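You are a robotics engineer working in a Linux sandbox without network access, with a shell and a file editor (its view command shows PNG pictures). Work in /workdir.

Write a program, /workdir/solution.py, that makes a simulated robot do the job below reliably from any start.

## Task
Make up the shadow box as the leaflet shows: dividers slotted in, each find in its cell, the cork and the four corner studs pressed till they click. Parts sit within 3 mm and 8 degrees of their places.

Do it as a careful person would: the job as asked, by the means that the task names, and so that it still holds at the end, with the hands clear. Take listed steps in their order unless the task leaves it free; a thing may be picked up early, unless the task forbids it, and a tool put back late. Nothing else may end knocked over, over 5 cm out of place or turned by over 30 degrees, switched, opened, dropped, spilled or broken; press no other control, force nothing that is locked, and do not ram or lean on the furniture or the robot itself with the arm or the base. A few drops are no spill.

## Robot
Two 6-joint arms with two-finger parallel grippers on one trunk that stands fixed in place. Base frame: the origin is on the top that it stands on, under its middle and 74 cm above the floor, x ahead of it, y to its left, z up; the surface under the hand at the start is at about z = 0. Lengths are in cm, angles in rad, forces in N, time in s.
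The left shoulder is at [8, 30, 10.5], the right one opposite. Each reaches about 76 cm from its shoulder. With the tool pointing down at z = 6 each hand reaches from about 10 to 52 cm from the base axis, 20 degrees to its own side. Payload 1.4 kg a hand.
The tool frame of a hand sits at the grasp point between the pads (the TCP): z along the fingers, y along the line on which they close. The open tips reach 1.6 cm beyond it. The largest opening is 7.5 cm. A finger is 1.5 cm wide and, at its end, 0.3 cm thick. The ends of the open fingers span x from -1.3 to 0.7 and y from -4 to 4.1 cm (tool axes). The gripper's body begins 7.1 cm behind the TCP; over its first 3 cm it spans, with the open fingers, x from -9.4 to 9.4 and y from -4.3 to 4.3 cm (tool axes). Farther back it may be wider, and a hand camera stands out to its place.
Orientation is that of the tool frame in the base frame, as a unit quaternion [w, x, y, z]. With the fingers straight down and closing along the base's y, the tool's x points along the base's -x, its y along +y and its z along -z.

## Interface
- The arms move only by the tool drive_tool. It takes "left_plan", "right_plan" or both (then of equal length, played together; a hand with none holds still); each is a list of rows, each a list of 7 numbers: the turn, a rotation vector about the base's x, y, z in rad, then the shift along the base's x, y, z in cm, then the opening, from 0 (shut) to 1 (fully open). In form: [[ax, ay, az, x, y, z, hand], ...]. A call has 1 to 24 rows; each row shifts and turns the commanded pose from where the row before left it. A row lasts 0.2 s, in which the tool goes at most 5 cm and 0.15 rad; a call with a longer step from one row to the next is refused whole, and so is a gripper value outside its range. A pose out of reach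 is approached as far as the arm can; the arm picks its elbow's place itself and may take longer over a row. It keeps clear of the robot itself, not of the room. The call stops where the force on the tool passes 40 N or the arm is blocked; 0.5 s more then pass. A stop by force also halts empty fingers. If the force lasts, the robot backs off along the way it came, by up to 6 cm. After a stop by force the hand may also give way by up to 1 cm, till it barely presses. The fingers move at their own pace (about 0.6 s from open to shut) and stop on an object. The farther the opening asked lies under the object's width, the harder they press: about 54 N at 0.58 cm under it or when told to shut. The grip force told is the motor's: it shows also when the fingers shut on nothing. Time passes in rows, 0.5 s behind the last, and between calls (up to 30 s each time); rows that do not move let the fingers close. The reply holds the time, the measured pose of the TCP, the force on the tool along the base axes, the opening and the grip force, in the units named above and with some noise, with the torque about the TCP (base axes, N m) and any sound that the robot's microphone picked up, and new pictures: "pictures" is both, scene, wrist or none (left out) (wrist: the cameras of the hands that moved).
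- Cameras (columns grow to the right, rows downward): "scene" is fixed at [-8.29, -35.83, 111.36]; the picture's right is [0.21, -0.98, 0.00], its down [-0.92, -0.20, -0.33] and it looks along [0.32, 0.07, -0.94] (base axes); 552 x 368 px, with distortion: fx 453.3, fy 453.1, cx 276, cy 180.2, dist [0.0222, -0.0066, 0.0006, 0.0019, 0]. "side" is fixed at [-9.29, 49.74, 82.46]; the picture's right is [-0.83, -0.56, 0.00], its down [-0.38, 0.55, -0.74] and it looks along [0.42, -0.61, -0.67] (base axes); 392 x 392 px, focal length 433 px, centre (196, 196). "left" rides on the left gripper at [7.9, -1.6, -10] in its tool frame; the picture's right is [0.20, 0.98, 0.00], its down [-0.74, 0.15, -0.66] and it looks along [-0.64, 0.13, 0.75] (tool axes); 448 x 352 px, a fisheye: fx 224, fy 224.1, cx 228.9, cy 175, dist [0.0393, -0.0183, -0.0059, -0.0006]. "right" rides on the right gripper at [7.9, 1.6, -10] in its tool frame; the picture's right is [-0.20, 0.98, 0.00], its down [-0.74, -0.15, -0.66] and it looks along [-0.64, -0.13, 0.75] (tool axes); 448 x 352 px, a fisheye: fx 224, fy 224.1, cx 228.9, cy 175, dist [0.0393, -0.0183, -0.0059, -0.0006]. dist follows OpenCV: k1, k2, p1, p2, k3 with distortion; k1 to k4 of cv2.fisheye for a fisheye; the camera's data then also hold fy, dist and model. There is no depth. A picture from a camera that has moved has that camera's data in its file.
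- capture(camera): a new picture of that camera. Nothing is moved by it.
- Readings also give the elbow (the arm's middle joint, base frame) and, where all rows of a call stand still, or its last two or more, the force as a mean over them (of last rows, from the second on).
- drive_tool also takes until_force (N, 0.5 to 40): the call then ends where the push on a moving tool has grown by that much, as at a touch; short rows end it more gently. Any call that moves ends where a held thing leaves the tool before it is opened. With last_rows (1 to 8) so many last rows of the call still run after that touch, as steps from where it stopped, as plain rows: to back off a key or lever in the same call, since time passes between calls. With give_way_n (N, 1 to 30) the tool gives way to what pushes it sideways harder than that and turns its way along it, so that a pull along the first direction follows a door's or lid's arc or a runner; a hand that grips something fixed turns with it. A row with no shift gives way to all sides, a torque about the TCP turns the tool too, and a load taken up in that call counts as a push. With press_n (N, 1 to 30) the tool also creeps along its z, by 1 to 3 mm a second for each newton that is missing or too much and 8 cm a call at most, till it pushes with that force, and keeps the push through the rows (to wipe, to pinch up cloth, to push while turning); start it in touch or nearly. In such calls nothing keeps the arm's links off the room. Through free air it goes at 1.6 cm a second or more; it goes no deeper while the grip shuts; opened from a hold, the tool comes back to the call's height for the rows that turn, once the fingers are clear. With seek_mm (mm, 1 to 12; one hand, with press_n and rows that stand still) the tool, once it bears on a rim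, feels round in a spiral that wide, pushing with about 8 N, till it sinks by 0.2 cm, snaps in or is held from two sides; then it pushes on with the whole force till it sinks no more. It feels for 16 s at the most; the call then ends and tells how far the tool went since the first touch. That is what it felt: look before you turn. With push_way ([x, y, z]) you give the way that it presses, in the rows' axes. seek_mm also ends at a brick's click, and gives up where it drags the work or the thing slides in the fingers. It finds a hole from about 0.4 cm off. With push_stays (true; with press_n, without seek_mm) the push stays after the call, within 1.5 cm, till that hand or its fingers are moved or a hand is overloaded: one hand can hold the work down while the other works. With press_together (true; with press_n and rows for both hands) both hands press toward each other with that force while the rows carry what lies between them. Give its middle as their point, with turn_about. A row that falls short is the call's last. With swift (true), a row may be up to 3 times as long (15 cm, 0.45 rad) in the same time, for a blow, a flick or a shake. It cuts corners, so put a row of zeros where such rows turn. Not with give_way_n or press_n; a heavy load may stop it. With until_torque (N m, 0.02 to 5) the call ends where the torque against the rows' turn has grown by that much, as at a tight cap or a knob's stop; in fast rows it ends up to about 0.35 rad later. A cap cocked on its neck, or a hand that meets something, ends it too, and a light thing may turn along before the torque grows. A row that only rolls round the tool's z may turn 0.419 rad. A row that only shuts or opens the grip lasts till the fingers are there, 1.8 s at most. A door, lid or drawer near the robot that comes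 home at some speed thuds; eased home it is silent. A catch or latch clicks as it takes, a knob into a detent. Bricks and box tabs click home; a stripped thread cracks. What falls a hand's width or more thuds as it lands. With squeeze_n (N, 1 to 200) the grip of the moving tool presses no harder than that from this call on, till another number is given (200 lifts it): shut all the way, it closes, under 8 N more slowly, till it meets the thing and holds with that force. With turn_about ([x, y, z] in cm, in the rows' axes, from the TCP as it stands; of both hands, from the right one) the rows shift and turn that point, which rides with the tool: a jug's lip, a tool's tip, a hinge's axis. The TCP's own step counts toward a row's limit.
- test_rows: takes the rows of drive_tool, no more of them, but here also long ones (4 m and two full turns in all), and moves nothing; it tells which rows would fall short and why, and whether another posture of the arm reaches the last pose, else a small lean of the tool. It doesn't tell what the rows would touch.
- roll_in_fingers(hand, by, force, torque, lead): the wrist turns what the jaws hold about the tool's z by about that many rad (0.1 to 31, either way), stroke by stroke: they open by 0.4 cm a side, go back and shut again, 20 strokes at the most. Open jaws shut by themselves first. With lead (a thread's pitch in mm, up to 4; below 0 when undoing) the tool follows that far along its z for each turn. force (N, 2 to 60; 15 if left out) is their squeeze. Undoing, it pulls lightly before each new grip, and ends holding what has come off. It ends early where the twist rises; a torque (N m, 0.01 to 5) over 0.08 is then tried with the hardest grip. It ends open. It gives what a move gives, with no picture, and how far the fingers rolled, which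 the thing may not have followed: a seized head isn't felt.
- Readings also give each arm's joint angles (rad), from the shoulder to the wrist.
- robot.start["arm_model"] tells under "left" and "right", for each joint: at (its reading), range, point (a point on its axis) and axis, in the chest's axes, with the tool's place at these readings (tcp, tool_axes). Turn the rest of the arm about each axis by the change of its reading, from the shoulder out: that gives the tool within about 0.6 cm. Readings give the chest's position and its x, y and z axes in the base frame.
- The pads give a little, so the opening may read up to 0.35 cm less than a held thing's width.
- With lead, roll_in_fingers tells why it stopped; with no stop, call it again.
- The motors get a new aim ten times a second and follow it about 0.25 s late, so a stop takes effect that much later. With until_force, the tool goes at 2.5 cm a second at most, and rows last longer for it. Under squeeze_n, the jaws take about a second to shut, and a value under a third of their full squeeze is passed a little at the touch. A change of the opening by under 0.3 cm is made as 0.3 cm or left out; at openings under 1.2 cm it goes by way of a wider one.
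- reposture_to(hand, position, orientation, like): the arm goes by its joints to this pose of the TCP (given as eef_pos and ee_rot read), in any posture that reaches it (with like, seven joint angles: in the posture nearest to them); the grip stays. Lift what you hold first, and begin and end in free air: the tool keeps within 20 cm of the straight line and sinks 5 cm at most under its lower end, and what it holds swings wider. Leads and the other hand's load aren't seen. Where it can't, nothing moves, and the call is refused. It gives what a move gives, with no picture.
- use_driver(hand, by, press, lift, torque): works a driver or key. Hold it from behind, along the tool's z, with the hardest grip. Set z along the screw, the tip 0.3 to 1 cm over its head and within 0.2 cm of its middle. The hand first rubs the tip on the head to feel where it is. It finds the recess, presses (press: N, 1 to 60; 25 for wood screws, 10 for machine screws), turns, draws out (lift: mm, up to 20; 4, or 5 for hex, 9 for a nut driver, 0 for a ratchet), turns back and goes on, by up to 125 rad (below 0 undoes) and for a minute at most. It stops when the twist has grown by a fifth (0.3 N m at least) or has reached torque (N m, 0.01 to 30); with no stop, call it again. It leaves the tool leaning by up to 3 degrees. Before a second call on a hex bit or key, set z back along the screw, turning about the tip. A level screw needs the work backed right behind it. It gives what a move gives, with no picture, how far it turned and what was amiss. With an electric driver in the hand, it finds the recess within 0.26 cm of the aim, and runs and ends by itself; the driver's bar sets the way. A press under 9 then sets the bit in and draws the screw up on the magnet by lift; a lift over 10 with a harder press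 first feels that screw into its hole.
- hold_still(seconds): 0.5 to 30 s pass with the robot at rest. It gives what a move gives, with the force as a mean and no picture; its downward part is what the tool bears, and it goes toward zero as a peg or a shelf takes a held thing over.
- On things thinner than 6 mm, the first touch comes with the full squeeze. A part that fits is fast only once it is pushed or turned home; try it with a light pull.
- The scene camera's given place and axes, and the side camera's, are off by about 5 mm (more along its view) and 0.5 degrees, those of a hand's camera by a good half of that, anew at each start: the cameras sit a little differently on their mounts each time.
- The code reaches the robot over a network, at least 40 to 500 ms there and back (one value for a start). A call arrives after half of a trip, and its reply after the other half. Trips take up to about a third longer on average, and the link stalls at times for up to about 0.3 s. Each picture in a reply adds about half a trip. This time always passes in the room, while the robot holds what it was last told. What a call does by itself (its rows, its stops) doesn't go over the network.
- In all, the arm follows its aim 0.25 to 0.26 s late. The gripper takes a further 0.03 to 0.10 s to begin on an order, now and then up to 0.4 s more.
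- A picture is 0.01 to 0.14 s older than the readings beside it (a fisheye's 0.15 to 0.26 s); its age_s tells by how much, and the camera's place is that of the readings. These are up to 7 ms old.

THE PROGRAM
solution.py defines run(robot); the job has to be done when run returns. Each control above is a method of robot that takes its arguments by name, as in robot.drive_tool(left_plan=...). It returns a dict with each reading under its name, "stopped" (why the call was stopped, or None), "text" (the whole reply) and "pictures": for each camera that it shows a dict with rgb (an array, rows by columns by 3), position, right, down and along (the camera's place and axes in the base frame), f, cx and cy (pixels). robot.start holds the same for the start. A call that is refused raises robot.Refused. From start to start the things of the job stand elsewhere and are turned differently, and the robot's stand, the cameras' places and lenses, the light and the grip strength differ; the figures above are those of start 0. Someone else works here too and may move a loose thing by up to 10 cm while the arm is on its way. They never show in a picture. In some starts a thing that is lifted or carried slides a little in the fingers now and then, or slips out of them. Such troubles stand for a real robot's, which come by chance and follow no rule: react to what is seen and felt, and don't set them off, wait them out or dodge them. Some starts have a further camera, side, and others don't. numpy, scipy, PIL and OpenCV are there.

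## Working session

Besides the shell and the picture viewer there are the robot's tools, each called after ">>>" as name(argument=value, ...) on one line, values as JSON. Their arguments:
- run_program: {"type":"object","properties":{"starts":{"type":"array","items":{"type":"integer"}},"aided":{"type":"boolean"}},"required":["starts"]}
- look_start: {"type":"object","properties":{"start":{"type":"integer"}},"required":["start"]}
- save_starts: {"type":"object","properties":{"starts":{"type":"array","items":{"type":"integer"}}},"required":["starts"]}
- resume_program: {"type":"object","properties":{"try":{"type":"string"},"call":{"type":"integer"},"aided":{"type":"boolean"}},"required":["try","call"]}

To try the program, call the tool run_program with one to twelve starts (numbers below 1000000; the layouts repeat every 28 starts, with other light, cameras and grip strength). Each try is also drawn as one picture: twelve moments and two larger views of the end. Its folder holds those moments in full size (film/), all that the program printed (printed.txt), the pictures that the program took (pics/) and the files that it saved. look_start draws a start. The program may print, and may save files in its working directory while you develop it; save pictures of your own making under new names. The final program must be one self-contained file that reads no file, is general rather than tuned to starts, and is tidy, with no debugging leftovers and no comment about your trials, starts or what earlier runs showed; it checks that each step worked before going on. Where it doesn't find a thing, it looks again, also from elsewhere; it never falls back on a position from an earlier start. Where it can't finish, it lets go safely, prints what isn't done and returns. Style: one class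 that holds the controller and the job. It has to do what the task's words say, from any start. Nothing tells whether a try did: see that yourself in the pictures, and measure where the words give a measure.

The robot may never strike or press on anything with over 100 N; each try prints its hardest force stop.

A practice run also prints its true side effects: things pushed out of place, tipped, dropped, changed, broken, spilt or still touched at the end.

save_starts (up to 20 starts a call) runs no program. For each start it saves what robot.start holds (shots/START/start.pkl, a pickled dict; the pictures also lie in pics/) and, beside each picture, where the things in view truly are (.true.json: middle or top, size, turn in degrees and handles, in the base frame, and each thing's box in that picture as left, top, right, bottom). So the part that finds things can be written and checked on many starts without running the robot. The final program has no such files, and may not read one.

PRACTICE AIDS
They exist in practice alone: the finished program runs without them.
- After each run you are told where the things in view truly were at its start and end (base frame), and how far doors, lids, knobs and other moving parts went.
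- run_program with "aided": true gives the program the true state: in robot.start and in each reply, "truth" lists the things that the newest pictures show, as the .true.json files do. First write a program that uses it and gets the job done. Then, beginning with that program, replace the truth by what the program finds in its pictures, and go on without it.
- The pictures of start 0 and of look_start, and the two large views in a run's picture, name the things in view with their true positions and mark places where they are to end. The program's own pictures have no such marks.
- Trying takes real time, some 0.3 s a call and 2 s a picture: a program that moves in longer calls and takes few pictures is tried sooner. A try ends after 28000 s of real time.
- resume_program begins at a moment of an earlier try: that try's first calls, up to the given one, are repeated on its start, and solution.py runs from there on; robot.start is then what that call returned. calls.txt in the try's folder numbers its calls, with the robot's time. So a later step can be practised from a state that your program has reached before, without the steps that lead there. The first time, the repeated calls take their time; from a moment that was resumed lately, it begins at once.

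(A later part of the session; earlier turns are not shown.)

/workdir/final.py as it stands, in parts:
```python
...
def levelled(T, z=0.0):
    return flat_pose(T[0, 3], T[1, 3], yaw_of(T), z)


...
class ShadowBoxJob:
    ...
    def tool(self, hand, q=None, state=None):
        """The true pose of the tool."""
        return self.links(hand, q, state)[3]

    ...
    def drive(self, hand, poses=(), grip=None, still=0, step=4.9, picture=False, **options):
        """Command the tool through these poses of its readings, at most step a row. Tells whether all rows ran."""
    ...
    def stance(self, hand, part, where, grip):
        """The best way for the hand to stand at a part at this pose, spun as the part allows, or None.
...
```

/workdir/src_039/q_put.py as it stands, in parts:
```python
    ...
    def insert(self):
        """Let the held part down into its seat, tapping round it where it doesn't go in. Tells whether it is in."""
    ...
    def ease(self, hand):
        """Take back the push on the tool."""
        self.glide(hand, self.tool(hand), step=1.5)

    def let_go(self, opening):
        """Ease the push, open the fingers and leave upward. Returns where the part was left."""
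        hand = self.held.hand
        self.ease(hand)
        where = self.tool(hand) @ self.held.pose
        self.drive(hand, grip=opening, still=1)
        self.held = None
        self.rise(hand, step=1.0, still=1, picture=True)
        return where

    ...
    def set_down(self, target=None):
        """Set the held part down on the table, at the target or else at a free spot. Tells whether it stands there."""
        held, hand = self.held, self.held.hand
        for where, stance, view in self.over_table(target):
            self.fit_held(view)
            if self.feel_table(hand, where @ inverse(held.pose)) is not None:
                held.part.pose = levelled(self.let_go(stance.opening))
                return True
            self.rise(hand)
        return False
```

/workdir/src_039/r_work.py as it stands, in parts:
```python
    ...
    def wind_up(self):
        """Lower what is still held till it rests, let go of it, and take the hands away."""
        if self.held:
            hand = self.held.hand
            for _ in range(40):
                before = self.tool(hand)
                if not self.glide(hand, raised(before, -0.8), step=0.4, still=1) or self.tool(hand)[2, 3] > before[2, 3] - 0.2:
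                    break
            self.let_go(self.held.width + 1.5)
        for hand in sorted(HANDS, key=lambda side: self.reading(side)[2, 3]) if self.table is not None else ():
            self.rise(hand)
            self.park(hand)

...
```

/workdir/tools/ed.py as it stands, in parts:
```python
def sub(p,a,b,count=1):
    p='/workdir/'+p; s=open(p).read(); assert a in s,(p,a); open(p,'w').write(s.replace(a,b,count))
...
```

View /workdir/v/b.png

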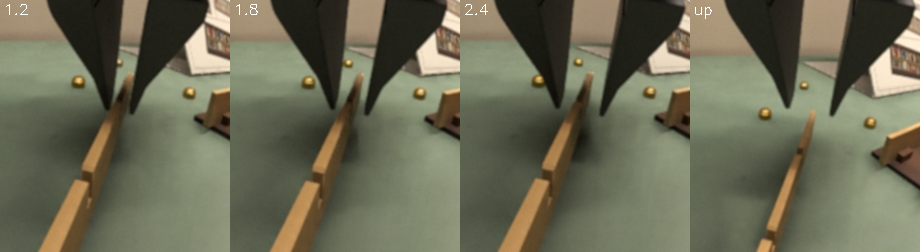

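```bash
cd /workdir; python - <<'E'
import sys; sys.path.insert(0,'tools')
from ed import *
sub('src/q_put.py','''    def let_go(self, opening):
        """Ease the push, open the fingers and leave upward. Returns where the part was left."""
        hand = self.held.hand
        self.ease(hand)
        where = self.tool(hand) @ self.held.pose
''','''    def let_go(self, opening, steadying=False):
        """Ease the push, open the fingers and leave upward. Returns where the part was left.

        When steadying, the fingers first open only so far that a part which rocks can't tip over between them.
        """
        hand = self.held.hand
        self.ease(hand)
        where = self.tool(hand) @ self.held.pose
        if steadying:
            self.drive(hand, grip=self.held.width + 0.8, still=3)
''')
sub('src/q_put.py',"levelled(self.let_go(stance.opening))","levelled(self.let_go(stance.opening, steadying=True))")
sub('src/r_work.py',"self.let_go(self.held.width + 1.5)","self.let_go(self.held.width + 1.5, steadying=True)")
E
tools/build.sh; cp tools/sol_full.py solution.py
```

```text
  2277  16118 126305 final.py
```

>>> run_program(starts=[271,272,273,274,275,276,277,278,279,280,281,282])

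```text
start 271: the program ran to its end; ended at 1043 s after 495 calls; force stops 0; side effects: none; picture: runs/044_start271/film.png
truly, at the start (base frame, cm): shadow box middle [28.0, 10.0, 2.1], turned -90.0 degrees; red spool middle [3.0, -17.3, 1.4], turned -137.0 degrees; teal spool middle [11.5, -1.8, 1.4], turned -105.0 degrees; tiny bottle middle [19.9, -7.6, 1.6], turned -174.0 degrees; large cog middle [34.2, -10.0, 0.4], turned -65.0 degrees; small cog middle [8.1, 13.0, 0.4], turned -171.0 degrees; large disc bead middle [42.2, -1.3, 0.4], turned -83.0 degrees; small disc bead middle [49.8, -18.1, 0.4], turned -139.0 degrees; domino middle [47.3, -23.9, 0.5], turned 74.0 degrees; resin mask middle [31.5, -18.2, 0.5], turned 106.0 degrees; thimble middle [14.0, 15.0, 1.1], turned -10.0 degrees; long divider middle [21.5, 38.3, 1.8], turned -90.0 degrees; short divider middle [26.0, 38.3, 1.8], turned -90.0 degrees; short divider middle [30.5, 38.3, 1.8], turned -90.0 degrees; short divider middle [35.0, 38.3, 1.8], turned -90.0 degrees; cork middle [23.8, -9.9, 0.7], turned -90.0 degrees
truly, at the end (base frame, cm): shadow box middle [28.0, 10.0, 2.1], turned -90.0 degrees; red spool middle [31.2, 19.1, 2.0], turned 72.0 degrees; teal spool middle [24.9, 1.0, 2.0], turned -120.0 degrees; tiny bottle middle [31.2, 7.1, 2.2], turned 126.0 degrees; large cog middle [31.1, 0.9, 2.6], turned -38.0 degrees; small cog middle [31.2, 0.9, 3.4], turned 163.0 degrees; large disc bead middle [24.8, 19.0, 2.6], turned 6.0 degrees; small disc bead middle [24.9, 19.0, 3.4], turned -100.0 degrees; domino middle [24.9, 13.0, 2.7], turned 90.0 degrees; resin mask middle [31.2, 13.0, 2.9], turned -90.0 degrees; thimble middle [24.9, 7.1, 2.7],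 turned -62.0 degrees; long divider middle [28.0, 10.0, 1.9], turned 90.0 degrees; short divider middle [28.0, 4.0, 1.9], turned -180.0 degrees; short divider middle [28.0, 10.0, 1.9], turned -180.0 degrees; short divider middle [28.0, 16.1, 1.9], turned -180.0 degrees; cork middle [31.2, 7.1, 3.9], turned -134.0 degrees
missing 0 [] unseen [] loose []

start 272: the program ran to its end; ended at 641 s after 478 calls; force stops 0; side effects: none; picture: runs/044_start272/film.png
truly, at the start (base frame, cm): shadow box middle [22.7, -13.4, 2.1], turned -90.0 degrees; red spool middle [12.9, -36.4, 1.4], turned 11.0 degrees; teal spool middle [41.2, -52.2, 1.4], turned 143.0 degrees; tiny bottle middle [37.2, -7.4, 1.6], turned -112.0 degrees; large cog middle [4.6, -17.1, 0.4], turned -90.0 degrees; small cog middle [34.5, -28.3, 0.4], turned 12.0 degrees; large disc bead middle [33.1, -39.1, 0.4], turned -67.0 degrees; small disc bead middle [40.6, -32.3, 0.4], turned -123.0 degrees; domino middle [0.7, -46.7, 0.5], turned 76.0 degrees; resin mask middle [21.1, -33.0, 0.5], turned -41.0 degrees; thimble middle [44.7, -46.5, 1.1], turned -39.0 degrees; long divider middle [16.5, 13.3, 1.8], turned -90.0 degrees; short divider middle [21.0, 13.3, 1.8], turned -90.0 degrees; short divider middle [25.5, 13.3, 1.8], turned -90.0 degrees; short divider middle [30.0, 13.3, 1.8], turned -90.0 degrees; cork middle [36.4, -32.6, 0.7], turned -121.0 degrees
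truly, at the end (base frame, cm): shadow box middle [22.7, -13.4, 2.1], turned -90.0 degrees; red spool middle [12.9, -36.4, 1.4], turned 11.0 degrees; teal spool middle [19.5, -22.4, 2.0], turned 108.0 degrees; tiny bottle middle [25.8, -16.5, 2.2], turned -67.0 degrees; small cog middle [34.5, -28.3, 0.4], turned 12.0 degrees; large disc bead middle [33.1, -39.1, 0.4], turned -67.0 degrees; small disc bead middle [40.6, -32.3, 0.4], turned -123.0 degrees; domino middle [0.7, -46.7, 0.5], turned 76.0 degrees; resin mask middle [21.1, -33.0, 0.5], turned -41.0 degrees; thimble middle [44.7, -46.5, 1.1], turned -39.0 degrees; long divider middle [22.7, -13.4, 1.9], turned -90.0 degrees; short divider middle [22.8, -7.4, 1.9], turned 0.0 degrees; short divider middle [22.6, -19.5, 1.9], turned 180.0 degrees; short divider middle [22.7, -13.5, 1.9], turned 180.0 degrees; cork middle [36.4, -32.6, 0.7], turned -121.0 degrees; corner stud middle [30.3, 2.4, 0.5], turned -65.0 degrees
missing 13 ['red spool'] unseen [] loose []

start 273: the program ran to its end; ended at 896 s after 490 calls; force stops 0; side effects: none; picture: runs/044_start273/film.png
truly, at the start (base frame, cm): shadow box middle [27.8, 20.3, 2.1], turned -88.0 degrees; red spool middle [16.3, 24.7, 1.4], turned -31.0 degrees; teal spool middle [14.6, -12.8, 1.4], turned 109.0 degrees; tiny bottle middle [16.4, 0.5, 1.6], turned -56.0 degrees; large cog middle [53.3, -10.6, 0.4], turned -89.0 degrees; small cog middle [29.4, -11.6, 0.4], turned -156.0 degrees; large disc bead middle [8.0, -14.6, 0.4], turned -109.0 degrees; small disc bead middle [30.2, -5.8, 0.4], turned -107.0 degrees; domino middle [24.1, 2.4, 0.5], turned 133.0 degrees; resin mask middle [42.2, -10.3, 0.5], turned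 -90.0 degrees; thimble middle [38.9, 20.4, 1.1], turned 144.0 degrees; long divider middle [21.5, 48.3, 1.8], turned -90.0 degrees; short divider middle [26.0, 48.3, 1.8], turned -90.0 degrees; short divider middle [30.5, 48.3, 1.8], turned -90.0 degrees; short divider middle [35.0, 48.3, 1.8], turned -90.0 degrees; cork middle [40.2, 14.7, 0.7], turned 22.0 degrees
truly, at the end (base frame, cm): shadow box middle [27.8, 20.3, 2.1], turned -88.0 degrees; red spool middle [30.6, 29.4, 2.0], turned -96.0 degrees; teal spool middle [24.9, 11.2, 2.0], turned -174.0 degrees; tiny bottle middle [31.1, 17.5, 2.2], turned -69.0 degrees; large cog middle [31.3, 11.4, 2.6], turned -61.0 degrees; small cog middle [31.3, 11.4, 3.4], turned -162.0 degrees; large disc bead middle [24.2, 29.2, 2.6], turned 28.0 degrees; small disc bead middle [24.2, 29.2, 3.4], turned 16.0 degrees; domino middle [24.5, 23.2, 2.7], turned -88.0 degrees; resin mask middle [30.9, 23.4, 2.9], turned -88.0 degrees; thimble middle [24.7, 17.3, 2.7], turned 159.0 degrees; long divider middle [27.8, 20.3, 1.9], turned 92.0 degrees; short divider middle [28.1, 14.3, 1.9], turned -178.0 degrees; short divider middle [27.8, 20.3, 1.9], turned -177.0 degrees; short divider middle [27.6, 26.3, 1.9], turned -178.0 degrees; cork middle [31.1, 17.5, 3.9], turned 38.0 degrees
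missing 0 [] unseen [] loose []

start 274: the program ran to its end; ended at 1135 s after 523 calls; force stops 0; side effects: none; picture: runs/044_start274/film.png
truly, at the start (base frame, cm): shadow box middle [26.8, 10.6, 2.1], turned -83.0 degrees; red spool middle [11.4, 7.0, 1.4], turned -118.0 degrees; teal spool middle [32.9, -36.4, 1.4], turned 57.0 degrees; tiny bottle middle [14.0, -11.3, 1.6], turned 66.0 degrees; large cog middle [6.1, -16.3, 0.4], turned 26.0 degrees; small cog middle [8.6, -2.3, 0.4], turned -68.0 degrees; large disc bead middle [39.5, -12.3, 0.4], turned -75.0 degrees; small disc bead middle [38.9, -5.5, 0.4], turned -48.0 degrees; domino middle [28.5, -17.7, 0.5], turned -109.0 degrees; resin mask middle [51.1, -17.7, 0.5], turned -22.0 degrees; thimble middle [39.7, 28.3, 1.1], turned -112.0 degrees; long divider middle [22.7, 38.3, 1.8], turned -92.0 degrees; short divider middle [26.0, 38.3, 1.8], turned -90.0 degrees; short divider middle [30.5, 38.3, 1.8], turned -90.0 degrees; short divider middle [35.0, 38.3, 1.8], turned -90.0 degrees; cork middle [19.0, -28.6, 0.7], turned 74.0 degrees
truly, at the end (base frame, cm): shadow box middle [26.8, 10.6, 2.1], turned -83.0 degrees; red spool middle [29.0, 19.9, 2.0], turned -35.0 degrees; teal spool middle [24.7, 1.2, 2.0], turned 78.0 degrees; tiny bottle middle [30.4, 7.9, 2.2], turned -18.0 degrees; large cog middle [31.0, 1.9, 2.6], turned -82.0 degrees; small cog middle [31.0, 2.1, 3.4], turned -9.0 degrees; large disc bead middle [22.7, 19.2, 2.6], turned -38.0 degrees; small disc bead middle [22.7, 19.1, 3.4], turned -10.0 degrees; domino middle [23.3, 13.2, 2.7], turned -84.0 degrees; resin mask middle [29.6, 13.9, 2.9], turned -84.0 degrees; thimble middle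 [24.1, 7.3, 2.7], turned -135.0 degrees; long divider middle [26.9, 10.6, 1.9], turned 96.0 degrees; short divider middle [27.5, 4.6, 1.9], turned -174.0 degrees; short divider middle [26.9, 10.6, 1.9], turned -173.0 degrees; short divider middle [26.2, 16.6, 1.9], turned -173.0 degrees; cork middle [30.4, 7.9, 3.9], turned 170.0 degrees
missing 0 [] unseen [] loose []

start 275: the program ran to its end; ended at 1009 s after 522 calls; force stops 0; side effects: none; picture: runs/044_start275/film.png
truly, at the start (base frame, cm): shadow box middle [28.0, 0.0, 2.1], turned -90.0 degrees; red spool middle [23.4, -32.0, 1.4], turned -180.0 degrees; teal spool middle [35.7, -30.6, 1.4], turned -148.0 degrees; tiny bottle middle [38.8, -13.5, 1.6], turned 17.0 degrees; large cog middle [40.0, -0.3, 0.4], turned 26.0 degrees; small cog middle [9.4, -11.9, 0.4], turned 156.0 degrees; large disc bead middle [13.3, -46.7, 0.4], turned -137.0 degrees; small disc bead middle [22.3, -22.4, 0.4], turned 68.0 degrees; domino middle [33.3, -18.1, 0.5], turned 86.0 degrees; resin mask middle [36.6, -37.2, 0.5], turned -164.0 degrees; thimble middle [13.2, -5.5, 1.1], turned -106.0 degrees; long divider middle [21.5, 28.3, 1.8], turned -90.0 degrees; short divider middle [26.0, 28.3, 1.8], turned -90.0 degrees; short divider middle [30.5, 28.3, 1.8], turned -90.0 degrees; short divider middle [35.0, 28.3, 1.8], turned -90.0 degrees; cork middle [30.9, -26.7, 0.7], turned -129.0 degrees
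truly, at the end (base frame, cm): shadow box middle [28.0, 0.1, 2.1], turned -90.0 degrees; red spool middle [31.1, 9.1, 2.0], turned -79.0 degrees; teal spool middle [24.8, -8.9, 2.0], turned -147.0 degrees; tiny bottle middle [31.1, -2.9, 2.2], turned 56.0 degrees; large cog middle [31.1, -8.9, 2.6], turned 39.0 degrees; small cog middle [31.1, -8.9, 3.4], turned 91.0 degrees; large disc bead middle [24.9, 9.1, 2.6], turned 18.0 degrees; small disc bead middle [24.8, 9.2, 3.4], turned -146.0 degrees; domino middle [24.8, 3.1, 2.7], turned 90.0 degrees; resin mask middle [31.1, 3.1, 2.9], turned -90.0 degrees; thimble middle [24.8, -2.9, 2.7], turned 180.0 degrees; long divider middle [28.0, 0.2, 1.9], turned -90.0 degrees; short divider middle [28.0, 6.2, 1.9], turned 0.0 degrees; short divider middle [28.0, 0.2, 1.9], turned 0.0 degrees; short divider middle [28.0, -5.8, 1.9], turned 0.0 degrees; cork middle [31.1, -2.9, 3.9], turned -86.0 degrees
missing 0 [] unseen [] loose []

start 276: the program ran to its end; ended at 1011 s after 505 calls; force stops 0; side effects: none; picture: runs/044_start276/film.png
truly, at the start (base frame, cm): shadow box middle [31.0, 9.2, 2.1], turned -165.0 degrees; red spool middle [7.6, -5.7, 1.4], turned -179.0 degrees; teal spool middle [34.6, -35.3, 1.4], turned 61.0 degrees; tiny bottle middle [28.0, -27.1, 1.6], turned -170.0 degrees; large cog middle [5.0, -15.7, 0.4], turned 15.0 degrees; large disc bead middle [36.9, -28.6, 0.4], turned -81.0 degrees; small disc bead middle [39.9, -34.3, 0.4], turned -43.0 degrees; domino middle [26.2, -18.2, 0.5], turned -154.0 degrees; resin mask middle [35.1, -12.1, 0.5], turned -79.0 degrees; thimble middle [31.2, 26.4, 1.1], turned -143.0 degrees; long divider middle [23.0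, 38.5, 1.8], turned -94.0 degrees; short divider middle [26.0, 38.3, 1.8], turned -90.0 degrees; short divider middle [30.5, 38.3, 1.8], turned -90.0 degrees; short divider middle [35.0, 38.3, 1.8], turned -90.0 degrees; cork middle [25.6, -5.6, 0.7], turned 168.0 degrees; corner stud middle [40.5, 49.0, 0.5], turned -87.0 degrees
truly, at the end (base frame, cm): shadow box middle [31.0, 9.2, 2.1], turned -165.0 degrees; red spool middle [40.4, 8.5, 2.0], turned -138.0 degrees; teal spool middle [21.5, 10.0, 2.0], turned 179.0 degrees; tiny bottle middle [28.9, 5.4, 2.2], turned -172.0 degrees; large cog middle [23.1, 3.9, 2.6], turned 16.0 degrees; small cog middle [23.1, 3.9, 3.4], turned 160.0 degrees; large disc bead middle [38.9, 14.5, 2.6], turned -18.0 degrees; small disc bead middle [38.9, 14.6, 3.4], turned 30.0 degrees; domino middle [33.1, 13.0, 2.7], turned -165.0 degrees; resin mask middle [34.7, 6.9, 2.9], turned -165.0 degrees; thimble middle [27.3, 11.6, 2.7], turned 147.0 degrees; long divider middle [31.0, 9.2, 1.9], turned -165.0 degrees; short divider middle [25.2, 7.7, 1.9], turned 105.0 degrees; short divider middle [31.0, 9.2, 1.9], turned 105.0 degrees; short divider middle [36.8, 10.8, 1.9], turned 105.0 degrees; cork middle [28.9, 5.4, 3.9], turned -135.0 degrees
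missing 0 [] unseen [] loose []

start 277: the program ran to its end; ended at 923 s after 507 calls; force stops 0; side effects: none; picture: runs/044_start277/film.png
truly, at the start (base frame, cm): shadow box middle [31.4, 12.4, 2.1], turned -93.0 degrees; red spool middle [34.0, -22.4, 1.4], turned -61.0 degrees; teal spool middle [44.7, -17.5, 1.4], turned -4.0 degrees; tiny bottle middle [32.6, -4.2, 1.6], turned -90.0 degrees; large cog middle [24.3, -18.1, 0.4], turned -58.0 degrees; small cog middle [45.3, 0.8, 0.4], turned 105.0 degrees; large disc bead middle [24.0, -10.8, 0.4], turned -92.0 degrees; small disc bead middle [35.6, -30.3, 0.4], turned 128.0 degrees; domino middle [18.7, 5.6, 0.5], turned 149.0 degrees; resin mask middle [11.3, 10.3, 0.5], turned -10.0 degrees; thimble middle [13.5, -9.7, 1.1], turned 145.0 degrees; long divider middle [21.5, 38.3, 1.8], turned -90.0 degrees; short divider middle [26.0, 38.3, 1.8], turned -90.0 degrees; short divider middle [30.5, 38.3, 1.8], turned -90.0 degrees; short divider middle [35.0, 38.3, 1.8], turned -90.0 degrees; cork middle [29.5, -9.1, 0.7], turned -109.0 degrees
truly, at the end (base frame, cm): shadow box middle [31.4, 12.4, 2.1], turned -93.0 degrees; red spool middle [35.0, 21.2, 2.0], turned 2.0 degrees; teal spool middle [27.9, 3.6, 2.0], turned 69.0 degrees; tiny bottle middle [34.5, 9.3, 2.2], turned -94.0 degrees; large cog middle [34.2, 3.3, 2.6], turned -40.0 degrees; small cog middle [34.1, 3.3, 3.4], turned 48.0 degrees; large disc bead middle [28.8, 21.7, 2.6], turned -18.0 degrees; small disc bead middle [28.8, 21.5, 3.4], turned -160.0 degrees; domino middle [28.3, 15.6, 2.8], turned -93.0 degrees; resin mask middle [34.8, 15.2, 2.9], turned -92.0 degrees; thimble middle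 [28.1, 9.7, 2.7], turned -82.0 degrees; long divider middle [31.5, 12.5, 1.9], turned 87.0 degrees; short divider middle [31.2, 6.5, 1.9], turned 177.0 degrees; short divider middle [31.5, 12.5, 1.9], turned 177.0 degrees; short divider middle [31.8, 18.5, 1.9], turned 177.0 degrees; cork middle [34.5, 9.3, 3.9], turned -82.0 degrees
missing 0 [] unseen [] loose []

start 278: the program ran to its end; ended at 1140 s after 541 calls; force stops 0; side effects: none; picture: runs/044_start278/film.png
truly, at the start (base frame, cm): shadow box middle [24.0, 9.9, 2.1], turned -89.0 degrees; red spool middle [26.8, -8.1, 1.4], turned 56.0 degrees; teal spool middle [30.4, -22.2, 1.4], turned 118.0 degrees; tiny bottle middle [31.2, -11.8, 1.6], turned -9.0 degrees; large cog middle [22.3, -30.3, 0.4], turned 64.0 degrees; small cog middle [8.4, -12.6, 0.4], turned 30.0 degrees; large disc bead middle [42.6, -6.3, 0.4], turned -30.0 degrees; small disc bead middle [45.8, -22.7, 0.4], turned 149.0 degrees; domino middle [41.0, 1.8, 0.5], turned 91.0 degrees; resin mask middle [37.0, -7.1, 0.5], turned -13.0 degrees; thimble middle [9.6, 0.5, 1.1], turned -130.0 degrees; long divider middle [21.5, 38.3, 1.8], turned -90.0 degrees; short divider middle [26.0, 38.3, 1.8], turned -90.0 degrees; short divider middle [30.5, 38.3, 1.8], turned -90.0 degrees; short divider middle [35.0, 38.3, 1.8], turned -90.0 degrees; cork middle [43.0, -28.7, 0.7], turned -3.0 degrees
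truly, at the end (base frame, cm): shadow box middle [21.5, 8.7, 2.1], turned -90.0 degrees; red spool middle [24.6, 17.7, 2.0], turned 115.0 degrees; teal spool middle [18.4, -0.4, 2.0], turned 105.0 degrees; tiny bottle middle [24.7, 5.7, 2.2], turned 36.0 degrees; large cog middle [24.7, -0.4, 2.6], turned 168.0 degrees; small cog middle [24.7, -0.4, 3.4], turned 20.0 degrees; large disc bead middle [18.3, 17.6, 2.6], turned 30.0 degrees; small disc bead middle [18.3, 17.7, 3.4], turned -164.0 degrees; domino middle [18.4, 11.6, 2.7], turned 90.0 degrees; resin mask middle [24.7, 11.7, 2.9], turned -90.0 degrees; thimble middle [18.3, 5.6, 2.7], turned -174.0 degrees; long divider middle [21.5, 8.7, 1.9], turned 90.0 degrees; short divider middle [21.5, 2.7, 1.9], turned -180.0 degrees; short divider middle [21.5, 8.7, 1.9], turned -180.0 degrees; short divider middle [21.5, 14.7, 1.9], turned -180.0 degrees; cork middle [24.7, 5.7, 3.9], turned 41.0 degrees
missing 0 [] unseen [] loose []

start 279: the program ran to its end; ended at 850 s after 490 calls; force stops 0; side effects: none; picture: runs/044_start279/film.png
truly, at the start (base frame, cm): shadow box middle [26.0, -26.3, 2.1], turned -56.0 degrees; red spool middle [67.6, -31.7, 1.4], turned -66.0 degrees; teal spool middle [48.7, -27.6, 1.4], turned -65.0 degrees; tiny bottle middle [49.5, -10.4, 1.6], turned 75.0 degrees; large cog middle [68.4, -38.3, 0.4], turned 117.0 degrees; small cog middle [62.5, -25.6, 0.4], turned -141.0 degrees; large disc bead middle [47.1, -33.6, 0.4], turned 56.0 degrees; small disc bead middle [45.1, -13.2, 0.4], turned 163.0 degrees; domino middle [35.0, -14.4, 0.5], turned -169.0 degrees; resin mask middle [39.6, -48.3, 0.5], turned -16.0 degrees; thimble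 middle [63.9, -42.1, 1.1], turned 135.0 degrees; long divider middle [10.4, 0.8, 1.8], turned -48.0 degrees; short divider middle [12.5, 3.0, 1.8], turned -45.0 degrees; short divider middle [15.7, 6.2, 1.8], turned -45.0 degrees; short divider middle [18.9, 9.4, 1.8], turned -45.0 degrees; cork middle [41.2, -37.8, 0.7], turned -13.0 degrees
truly, at the end (base frame, cm): shadow box middle [25.8, -26.5, 2.1], turned -55.0 degrees; red spool middle [23.3, -17.3, 2.0], turned -7.0 degrees; teal spool middle [28.4, -35.6, 2.0], turned -108.0 degrees; tiny bottle middle [30.2, -27.2, 2.2], turned 78.0 degrees; large cog middle [33.6, -32.1, 2.6], turned 154.0 degrees; small cog middle [33.6, -32.1, 3.4], turned -159.0 degrees; large disc bead middle [18.0, -21.0, 2.6], turned 148.0 degrees; small disc bead middle [18.0, -21.0, 3.4], turned 168.0 degrees; domino middle [21.5, -25.9, 2.7], turned 125.0 degrees; resin mask middle [26.7, -22.3, 2.9], turned -55.0 degrees; thimble middle [24.9, -30.7, 2.7], turned 77.0 degrees; long divider middle [25.8, -26.5, 1.9], turned 125.0 degrees; short divider middle [29.2, -31.4, 1.9], turned -145.0 degrees; short divider middle [22.4, -21.6, 1.9], turned -145.0 degrees; short divider middle [25.8, -26.5, 1.9], turned -145.0 degrees; cork middle [30.2, -27.2, 3.9], turned 50.0 degrees
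missing 0 [] unseen [] loose []

start 280: the program ran to its end; ended at 824 s after 481 calls; force stops 0; side effects: none; picture: runs/044_start280/film.png
truly, at the start (base frame, cm): shadow box middle [27.9, -19.5, 2.1], turned -88.0 degrees; red spool middle [29.3, -36.9, 1.4], turned -178.0 degrees; teal spool middle [18.2, -36.5, 1.4], turned -89.0 degrees; tiny bottle middle [38.9, -15.5, 1.6], turned -158.0 degrees; large cog middle [48.0, -55.4, 0.4], turned -138.0 degrees; small cog middle [17.4, -43.7, 0.4], turned -81.0 degrees; large disc bead middle [31.9, -42.1, 0.4], turned 51.0 degrees; small disc bead middle [12.6, -66.0, 0.4], turned -165.0 degrees; domino middle [46.0, -65.8, 0.5], turned 180.0 degrees; resin mask middle [35.3, -63.5, 0.5], turned 118.0 degrees; thimble middle [23.2, -42.4, 1.1], turned -77.0 degrees; long divider middle [23.1, 8.6, 1.8], turned -89.0 degrees; short divider middle [26.0, 8.3, 1.8], turned -90.0 degrees; short divider middle [30.5, 8.3, 1.8], turned -90.0 degrees; short divider middle [35.0, 8.3, 1.8], turned -90.0 degrees; cork middle [50.2, -39.0, 0.7], turned 82.0 degrees
truly, at the end (base frame, cm): shadow box middle [27.9, -19.5, 2.1], turned -88.0 degrees; red spool middle [30.7, -10.5, 2.0], turned -160.0 degrees; teal spool middle [25.2, -28.7, 2.0], turned -10.0 degrees; tiny bottle middle [31.3, -22.4, 2.2], turned 144.0 degrees; large cog middle [31.4, -28.4, 2.6], turned -163.0 degrees; small cog middle [31.5, -28.4, 3.4], turned 22.0 degrees; large disc bead middle [24.5, -10.6, 2.6], turned 173.0 degrees; small disc bead middle [24.4, -10.7, 3.4], turned -40.0 degrees; domino middle [24.7, -16.6, 2.7], turned -88.0 degrees; resin mask middle [30.9, -16.4, 2.9], turned -88.0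 degrees; thimble middle [24.9, -22.7, 2.7], turned -44.0 degrees; long divider middle [27.9, -19.5, 1.9], turned -88.0 degrees; short divider middle [28.2, -25.5, 1.9], turned -177.0 degrees; short divider middle [27.9, -19.5, 1.9], turned -178.0 degrees; short divider middle [27.7, -13.6, 1.9], turned -178.0 degrees; cork middle [31.3, -22.4, 3.9], turned 131.0 degrees
missing 0 [] unseen [] loose []

start 281: the program ran to its end; ended at 1020 s after 528 calls; force stops 0; side effects: none; picture: runs/044_start281/film.png
truly, at the start (base frame, cm): shadow box middle [27.8, -9.9, 2.1], turned -92.0 degrees; red spool middle [32.1, -44.3, 1.4], turned 150.0 degrees; teal spool middle [20.8, -27.9, 1.4], turned 121.0 degrees; tiny bottle middle [41.1, 4.2, 1.6], turned -145.0 degrees; large cog middle [31.4, -39.3, 0.4], turned -89.0 degrees; small cog middle [28.6, -50.9, 0.4], turned -105.0 degrees; large disc bead middle [11.4, -44.5, 0.4], turned 68.0 degrees; small disc bead middle [22.2, -35.6, 0.4], turned -174.0 degrees; domino middle [39.5, -9.2, 0.5], turned 63.0 degrees; resin mask middle [41.8, -17.1, 0.5], turned 170.0 degrees; thimble middle [15.9, -6.2, 1.1], turned 158.0 degrees; long divider middle [21.5, 18.3, 1.8], turned -90.0 degrees; short divider middle [26.0, 18.3, 1.8], turned -90.0 degrees; short divider middle [30.5, 18.3, 1.8], turned -90.0 degrees; short divider middle [35.0, 18.3, 1.8], turned -90.0 degrees; cork middle [16.5, -29.9, 0.7], turned -82.0 degrees
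truly, at the end (base frame, cm): shadow box middle [27.8, -9.9, 2.1], turned -92.0 degrees; red spool middle [31.3, -1.1, 2.0], turned 178.0 degrees; teal spool middle [24.3, -18.8, 2.0], turned 58.0 degrees; tiny bottle middle [30.8, -13.0, 2.2], turned -133.0 degrees; large cog middle [30.5, -19.1, 2.6], turned -16.0 degrees; small cog middle [30.6, -19.0, 3.4], turned -22.0 degrees; large disc bead middle [25.0, -0.8, 2.6], turned -174.0 degrees; small disc bead middle [25.0, -0.7, 3.4], turned -134.0 degrees; domino middle [24.7, -6.7, 2.7], turned 87.0 degrees; resin mask middle [31.0, -7.0, 2.9], turned -93.0 degrees; thimble middle [24.5, -12.8, 2.7], turned 78.0 degrees; long divider middle [27.7, -9.9, 1.9], turned -92.0 degrees; short divider middle [28.0, -3.8, 1.9], turned -2.0 degrees; short divider middle [27.7, -9.9, 1.9], turned -2.0 degrees; short divider middle [27.5, -15.8, 1.9], turned 178.0 degrees; cork middle [30.8, -13.0, 3.9], turned -41.0 degrees
missing 0 [] unseen [] loose []

start 282: the program ran to its end; ended at 873 s after 482 calls; force stops 0; side effects: none; picture: runs/044_start282/film.png
truly, at the start (base frame, cm): shadow box middle [28.7, 10.5, 2.1], turned -92.0 degrees; red spool middle [26.5, -32.5, 1.4], turned -137.0 degrees; teal spool middle [50.0, -23.4, 1.4], turned -62.0 degrees; tiny bottle middle [39.7, 2.9, 1.6], turned 103.0 degrees; large cog middle [37.4, -7.5, 0.4], turned 106.0 degrees; small cog middle [40.4, 16.3, 0.4], turned -178.0 degrees; large disc bead middle [31.4, -26.9, 0.4], turned -2.0 degrees; small disc bead middle [30.2, -12.0, 0.4], turned 65.0 degrees; domino middle [5.0, -8.3, 0.5], turned 33.0 degrees; resin mask middle [12.8, -19.1, 0.5], turned -108.0 degrees; thimble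 middle [15.3, -1.9, 1.1], turned -98.0 degrees; long divider middle [21.5, 38.3, 1.8], turned -90.0 degrees; short divider middle [26.0, 38.3, 1.8], turned -90.0 degrees; short divider middle [30.5, 38.3, 1.8], turned -90.0 degrees; short divider middle [35.0, 38.3, 1.8], turned -90.0 degrees; cork middle [36.4, -23.9, 0.7], turned -25.0 degrees
truly, at the end (base frame, cm): shadow box middle [28.7, 10.5, 2.1], turned -92.0 degrees; red spool middle [32.1, 19.3, 2.0], turned -48.0 degrees; teal spool middle [25.3, 1.5, 2.0], turned -60.0 degrees; tiny bottle middle [31.8, 7.4, 2.2], turned -16.0 degrees; large cog middle [31.6, 1.3, 2.6], turned 115.0 degrees; small cog middle [31.7, 1.4, 3.4], turned 161.0 degrees; large disc bead middle [25.8, 19.5, 2.6], turned 73.0 degrees; small disc bead middle [25.9, 19.5, 3.4], turned 21.0 degrees; domino middle [25.7, 13.6, 2.7], turned -92.0 degrees; resin mask middle [31.9, 13.4, 2.9], turned -92.0 degrees; thimble middle [25.5, 7.6, 2.7], turned -22.0 degrees; long divider middle [28.7, 10.5, 1.9], turned 88.0 degrees; short divider middle [28.5, 4.5, 1.9], turned 178.0 degrees; short divider middle [28.7, 10.5, 1.9], turned 178.0 degrees; short divider middle [28.9, 16.5, 1.9], turned 178.0 degrees; cork middle [31.8, 7.4, 3.9], turned 6.0 degrees
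missing 0 [] unseen [] loose []
```

```bash
cd /workdir; n=$(grep -n "PLAN red spool" runs/044_start272/log.txt | head -1 | cut -d: -f1); tail -n +$((n-3)) runs/044_start272/log.txt | cut -c1-170 | head -70; wc -l runs/044_start272/log.txt; python tools/sum.py 044 | cut -c1-200
```

```text
#195 t397  glide rise  err [-0.16 -0.10 -0.26] F [-0 0 -1] 
#195 t397  box share 0.81 n 418 [0.05 -0.04 -0.08] [-5 -4 1]
#195 t397 SEATED teal spool rating 0.72 share 0.72 n 83 [0.02 -0.01 -0.02] [3 -5 -0]
#195 t397 PLAN red spool right lean 30  cost 11.9 w2.4/3.7 lead 3 gap 0.0 from [12 -36] to [5 -60] relay
#212 t397 PLAN red spool right lean 10  cost 12.0 w2.4/3.7 lead 0 gap -0.3 from [12 -36] to [26 -5] 
#229 t397 PLAN red spool right lean 30  cost 12.1 w2.4/3.7 lead 0 gap 0.4 from [12 -36] to [5 -60] relay
#231 t418  measure red spool 0.88 [-0.01 -0.20 0.19 0.00]
#232 t420 drive False None ["right hand out of reach, approached as far as the arm can: row 1 (row 1: the arm would meet the robot's body; short by 0.3 cm and 0.0 rad)"]
#233 t421 drive False None ["right hand out of reach, approached as far as the arm can: row 1 (row 1: the arm would meet the robot's body; short by 4.0 cm and 0.017 rad)"
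#233 t421  settle False n 2 err [0.05 0.07 3.85] 
#233 t421  table None
#235 t422  glide rise  err [-0.19 0.18 -0.30] F [0 0 -1] 
#235 t422 pick False
#235 t422 PLAN red spool right lean 30  cost 13.8 w2.4/3.7 lead 0 gap 0.4 from [12 -37] to [5 -60] relay
#235 t422 ANCHOR
#236 t428   anchor -> None 
#239 t432  measure red spool 0.91 [-0.00 0.02 0.30 0.00]
#240 t433 drive False None ["right hand out of reach, approached as far as the arm can: row 1 (row 1: the arm would meet the robot's body; short by 0.3 cm and 0.0 rad)"]
#241 t433 drive False None ["right hand out of reach, approached as far as the arm can: row 1 (row 1: the arm would meet the robot's body; short by 3.9 cm and 0.017 rad)"
#241 t433  settle False n 2 err [-0.09 -0.05 3.75] 
#241 t433  table None
#243 t435  glide rise  err [-0.07 0.11 -0.25] F [-2 1 -0] 
#243 t435 pick False
#243 t435 PLAN red spool right lean 20  cost 14.1 w2.4/3.7 lead 0 gap -0.2 from [12 -37] to [26 -5] 
#243 t435 ANCHOR
#244 t441   anchor -> None 
#261 t441 PLAN red spool right lean 30  cost 15.8 w2.4/3.7 lead 0 gap 0.4 from [12 -37] to [5 -60] relay
#278 t441 PLAN red spool right lean 20  cost 16.1 w2.4/3.7 lead 0 gap -0.4 from [12 -37] to [26 -5] 
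#295 t441 PLAN red spool right lean 38  cost 16.1 w2.4/3.7 lead 0 gap -0.3 from [12 -37] to [5 -60] relay
#312 t441 PLAN red spool right lean 30  cost 19.0 w2.4/3.7 lead 0 gap 0.0 from [12 -37] to [5 -60] relay
#329 t441 PLAN red spool right lean 30  cost 19.1 w2.4/3.7 lead 0 gap -0.0 from [12 -37] to [5 -60] relay
#345 t483  measure red spool 0.86 [0.01 -0.04 0.31 0.00]
#346 t485  settle True n 1 err [-0.05 -0.01 0.24] 
#347 t486 drive False None ["right hand out of reach, approached as far as the arm can: row 1 (row 1: the arm would meet the robot's body; short by 0.5 cm and 0.0 rad)"]
#347 t486  glide feel_table  err [-0.05 -0.01 1.88] F [-1 -0 0] 
#347 t486  table None
#349 t488  glide rise  err [-0.03 0.01 -0.28] F [0 2 -1] 
#349 t488 pick False
#349 t488 PLAN red spool right lean 38  cost 20.3 w2.4/3.7 lead 0 gap -0.5 from [12 -37] to [5 -60] relay
#349 t488 ANCHOR
#350 t491   anchor -> None 
#367 t491 PLAN red spool right lean 30  cost 21.0 w2.4/3.7 lead 0 gap -0.0 from [12 -37] to [5 -60] relay
#373 t501  measure red spool 0.90 [-0.00 0.01 0.30 0.00]
#374 t503  settle True n 1 err [0.02 -0.07 0.22] 
#375 t504 drive False None ["right hand out of reach, approached as far as the arm can: row 1 (row 1: the arm would meet the robot's body; short by 0.5 cm and 0.0 rad)"]
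#375 t504  glide feel_table  err [0.02 -0.06 1.87] F [-0 -0 1] 
#375 t504  table None
#377 t506  glide rise  err [-0.15 0.13 -0.23] F [-1 2 -1] 
#377 t506 pick False
#377 t506 PLAN red spool right lean 30  cost 23.0 w2.4/3.7 lead 0 gap -0.0 from [12 -37] to [5 -60] relay
#377 t506 ANCHOR
#378 t509   anchor -> None 
#384 t513  measure red spool 0.92 [0.00 -0.05 0.06 -0.00]
#385 t516  settle True n 1 err [-0.01 -0.01 0.40] 
#386 t516 drive False None ["right hand out of reach, approached as far as the arm can: row 1 (row 1: the arm would meet the robot's body; short by 0.4 cm and 0.0 rad)"]
#386 t516  glide feel_table  err [-0.01 -0.01 2.05] F [0 1 1] 
#386 t516  table None
#388 t519  glide rise  err [-0.03 -0.01 -0.25] F [0 1 0] 
#388 t519 pick False
#388 t519 PLAN red spool right lean 30  cost 24.9 w2.4/3.7 lead 0 gap -0.0 from [12 -37] to [5 -60] relay
#388 t519 ANCHOR
#389 t522   anchor -> None 
#395 t526  measure red spool 0.86 [0.01 0.03 0.11 -0.00]
#396 t528  settle True n 1 err [-0.03 -0.05 0.39] 
#397 t529 drive False None ["right hand out of reach, approached as far as the arm can: row 1 (row 1: the arm would meet the robot's body; short by 0.4 cm and 0.0 rad)"]
#397 t529  glide feel_table  err [-0.03 -0.05 2.04] F [-0 0 1] 
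#397 t529  table None
#399 t531  glide rise  err [0.03 -0.02 -0.32] F [0 0 -2] 
#399 t531 pick False
#399 t531 PLAN red spool right lean 30  cost 26.9 w2.4/3.7 lead 0 gap -0.0 from [12 -37] to [5 -60] relay
326 runs/044_start272/log.txt
== 044_start271
 #99 short divider left lean 0 hold 1.5 cost 0.9 w0.4/2.4 lead 0 gap 15.4 from [29 39] to [27 10] | w
 #177 red spool left lean 20  cost 2.7 w2.4/4.3 lead 0 gap 1.7 from [3 -17] to [30 19] | 
 #230 large bead left lean 10  cost 1.9 w3.0/5.0 lead 0 gap 12.8 from [41 -1] to [24 19] | slid
 #331 domino right lean 10  cost 2.0 w2.2/4.2 lead 0 gap 17.4 from [47 -24] to [24 13] | w; w
 #434 corner stud left lean 10  cost 1.6 w1.2/3.2 lead 0 gap 1.3 from [16 33] to [20 23] | unseen
== 044_start272
 #47 long divider right lean 0 hold -4.3 cost 1.4 w0.4/2.4 lead 0 gap 4.9 from [16 13] to [22 -14] | w
 #98 short divider right lean 10 hold -2.2 cost 1.2 w0.4/2.4 lead 0 gap 12.2 from [25 13] to [22 -20] | w; w; taps1
 #195 red spool right lean 30  cost 11.9 w2.4/3.7 lead 3 gap 0.0 from [12 -36] to [5 -60] relay | 
   (+1 more)
 #229 red spool right lean 30  cost 12.1 w2.4/3.7 lead 0 gap 0.4 from [12 -36] to [5 -60] relay | X:None ["right hand out of reach, approached as far as the arm ca; X:None ["right hand out of reach, a
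   (+1 more)
 #243 red spool right lean 20  cost 14.1 w2.4/3.7 lead 0 gap -0.2 from [12 -37] to [26 -5] | 
   (+4 more)
 #329 red spool right lean 30  cost 19.1 w2.4/3.7 lead 0 gap -0.0 from [12 -37] to [5 -60] relay | X:None ["right hand out of reach, approached as far as the arm ca; table None; pick False
 #349 red spool right lean 38  cost 20.3 w2.4/3.7 lead 0 gap -0.5 from [12 -37] to [5 -60] relay | 
 #367 red spool right lean 30  cost 21.0 w2.4/3.7 lead 0 gap -0.0 from [12 -37] to [5 -60] relay | X:None ["right hand out of reach, approached as far as the arm ca; table None; pick False
   (+11 more)
 #462 red spool right lean 30  cost 45.0 w2.4/3.7 lead 0 gap -0.0 from [12 -37] to [5 -60] relay | X:None ["right hand out of reach, approached as far as the arm ca; X:None ["right hand out of reach, 
== 044_start273
 #50 long divider left lean 0 hold 1.5 cost 1.0 w0.4/2.4 lead 0 gap 12.2 from [21 48] to [27 20] | w
 #120 short divider left lean 0 hold -2.3 cost 1.5 w0.4/2.4 lead 0 gap 17.3 from [34 48] to [26 26] | w; w; w; taps1
 #200 red spool left lean 10  cost 1.5 w2.4/4.3 lead 0 gap 1.4 from [15 25] to [29 29] | slid
== 044_start274
 #120 short divider left lean 0 hold 1.5 cost 1.0 w0.4/2.4 lead 0 gap 16.9 from [35 38] to [27 16] | w; taps1
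 #312 small cog left lean 0  cost 1.8 w2.2/4.2 lead 0 gap 1.4 from [9 -3] to [31 2] | LOOK_AGAIN; pick False
 #457 corner stud left lean 10  cost 1.9 w1.2/3.2 lead 0 gap 18.1 from [40 10] to [19 22] | unseen
   (+1 more)
== 044_start275
 #48 long divider left lean 0 hold 1.5 cost 1.4 w0.4/2.4 lead 0 gap 5.6 from [21 28] to [27 -0] | w
 #144 bottle right lean 0  cost 1.1 w2.0/4.0 lead 0 gap 12.5 from [37 -14] to [30 -3] | LOOK_AGAIN; pick False
 #290 small cog right lean 0  cost 0.8 w2.2/4.2 lead 0 gap 1.7 from [8 -12] to [30 -9] | unseen; MISPLACED small cog [29.96 -9.55 2.99]
 #434 corner stud left lean 10  cost 1.5 w1.2/3.2 lead 0 gap 5.4 from [27 19] to [20 -12] | taps1
== 044_start276
 #51 long divider left lean 0 hold -4.3 cost 1.3 w0.4/2.4 lead 0 gap 6.2 from [22 38] to [30 8] | w; taps1
 #86 short divider left lean 0 hold -2.3 cost 1.1 w0.4/2.4 lead 0 gap 10.1 from [26 38] to [24 7] | w
 #196 red spool left lean 10  cost 2.3 w2.4/4.3 lead 0 gap 1.8 from [6 -6] to [39 7] | X:None ["left hand out of reach, approached as far as the arm can
 #288 small bead right lean 30  cost 2.1 w2.1/4.1 lead 0 gap 12.4 from [37 -36] to [38 13] | unseen
 #473 corner stud left lean 20  cost 1.9 w1.2/3.2 lead 0 gap 15.8 from [43 27] to [43 5] | taps1
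== 044_start277
 #97 short divider left lean 0 hold 1.5 cost 1.0 w0.4/2.4 lead 0 gap 15.7 from [32 38] to [32 12] | w
 #241 large bead left lean 10  cost 1.8 w3.0/5.0 lead 0 gap 12.6 from [24 -11] to [30 21] | slid
 #345 domino left lean 0  cost 1.2 w2.2/4.2 lead 0 gap 6.3 from [19 6] to [29 16] | w
 #368 mask right lean 38  cost 4.4 w3.1/5.1 lead 0 gap 2.1 from [12 10] to [35 15] | taps1
 #444 corner stud left lean 20  cost 1.9 w1.2/3.2 lead 0 gap 16.8 from [45 13] to [40 24] | taps1
== 044_start278
 #50 long divider left lean 0 hold 1.5 cost 1.0 w0.4/2.4 lead 0 gap 8.1 from [21 38] to [21 9] | w; w; w; insert False; SQUARE_UP; w; taps1
 #216 red spool left lean 10  cost 1.3 w2.4/4.3 lead 0 gap 13.9 from [26 -8] to [24 18] | slid
 #368 domino left lean 10  cost 1.4 w2.2/4.2 lead 0 gap 18.3 from [40 2] to [17 11] | w
 #411 corner stud left lean 10  cost 1.6 w1.2/3.2 lead 0 gap 15.0 from [37 49] to [14 -4] | w; taps1
 #466 corner stud left lean 20  cost 2.2 w1.2/3.2 lead 0 gap 17.5 from [43 10] to [27 -4] | taps1
 #503 corner stud left lean 20  cost 7.5 w1.2/2.5 lead 0 gap 0.7 from [9 18] to [14 21] | unseen
== 044_start279
 #45 long divider right lean 20 hold 1.6 cost 2.8 w0.4/1.7 lead 0 gap 1.5 from [11 1] to [25 -27] | slid
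 #90 short divider right lean 0 hold 1.5 cost 1.2 w0.4/2.4 lead 0 gap 4.8 from [19 9] to [25 -27] | w
 #114 short divider right lean 0 hold 1.5 cost 0.9 w0.4/2.4 lead 0 gap 4.5 from [16 6] to [22 -22] | slid
 #252 small bead right lean 0  cost 1.2 w2.1/4.1 lead 0 gap 18.4 from [45 -14] to [18 -21] | unseen
 #274 small cog right lean 30  cost 2.3 w2.2/4.2 lead 0 gap 19.3 from [62 -27] to [33 -33] | slid
 #296 thimble right lean 38  cost 4.0 w1.8/3.8 lead 0 gap 18.8 from [62 -44] to [24 -31] | slid
 #384 corner stud right lean 10  cost 1.5 w1.2/3.2 lead 0 gap 15.5 from [31 -0] to [24 -13] | unseen
 #440 corner stud left lean 30  cost 6.7 w1.2/3.2 lead 3 gap 1.7 from [15 29] to [21 -2] relay | SET_DOWN
== 044_start280
 #45 long divider right lean 0 hold -4.3 cost 1.3 w0.4/2.4 lead 0 gap 11.8 from [23 9] to [28 -19] | w
 #95 short divider right lean 10 hold 1.6 cost 1.3 w0.4/2.4 lead 0 gap 12.9 from [30 9] to [28 -19] | w
 #193 cork right lean 30  cost 7.4 w1.6/3.6 lead 0 gap 18.2 from [50 -39] to [37 -44] relay | SET_DOWN
== 044_start281
 #49 long divider right lean 10 hold -4.2 cost 1.4 w0.4/2.4 lead 0 gap 7.1 from [22 18] to [27 -11] | w; slid; w; taps1
 #80 short divider left lean 10 hold 1.6 cost 1.3 w0.4/2.4 lead 0 gap 10.3 from [26 18] to [28 -5] | w; taps1
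   (+1 more)
 #381 corner stud right lean 10  cost 1.6 w1.2/3.2 lead 0 gap 13.4 from [33 7] to [21 2] | LOOK_AGAIN; pick False
 #437 corner stud right lean 20  cost 2.2 w1.2/3.2 lead 0 gap 18.3 from [44 -5] to [33 -23] | taps1
 #467 corner stud left lean 0  cost 6.5 w1.2/3.2 lead 0 gap 18.8 from [42 11] to [-11 -6] relay | SET_DOWN
== 044_start282
 #119 short divider left lean 0 hold 1.5 cost 0.9 w0.4/2.4 lead 0 gap 16.6 from [33 39] to [28 17] | w; taps1
 #343 mask right lean 20  cost 4.7 w3.1/5.1 lead 0 gap 1.4 from [13 -19] to [11 0] relay | SET_DOWN
 #399 corner stud left lean 10  cost 1.5 w1.2/3.2 lead 0 gap 2.6 from [16 26] to [21 23] | unseen
   (+1 more)
```

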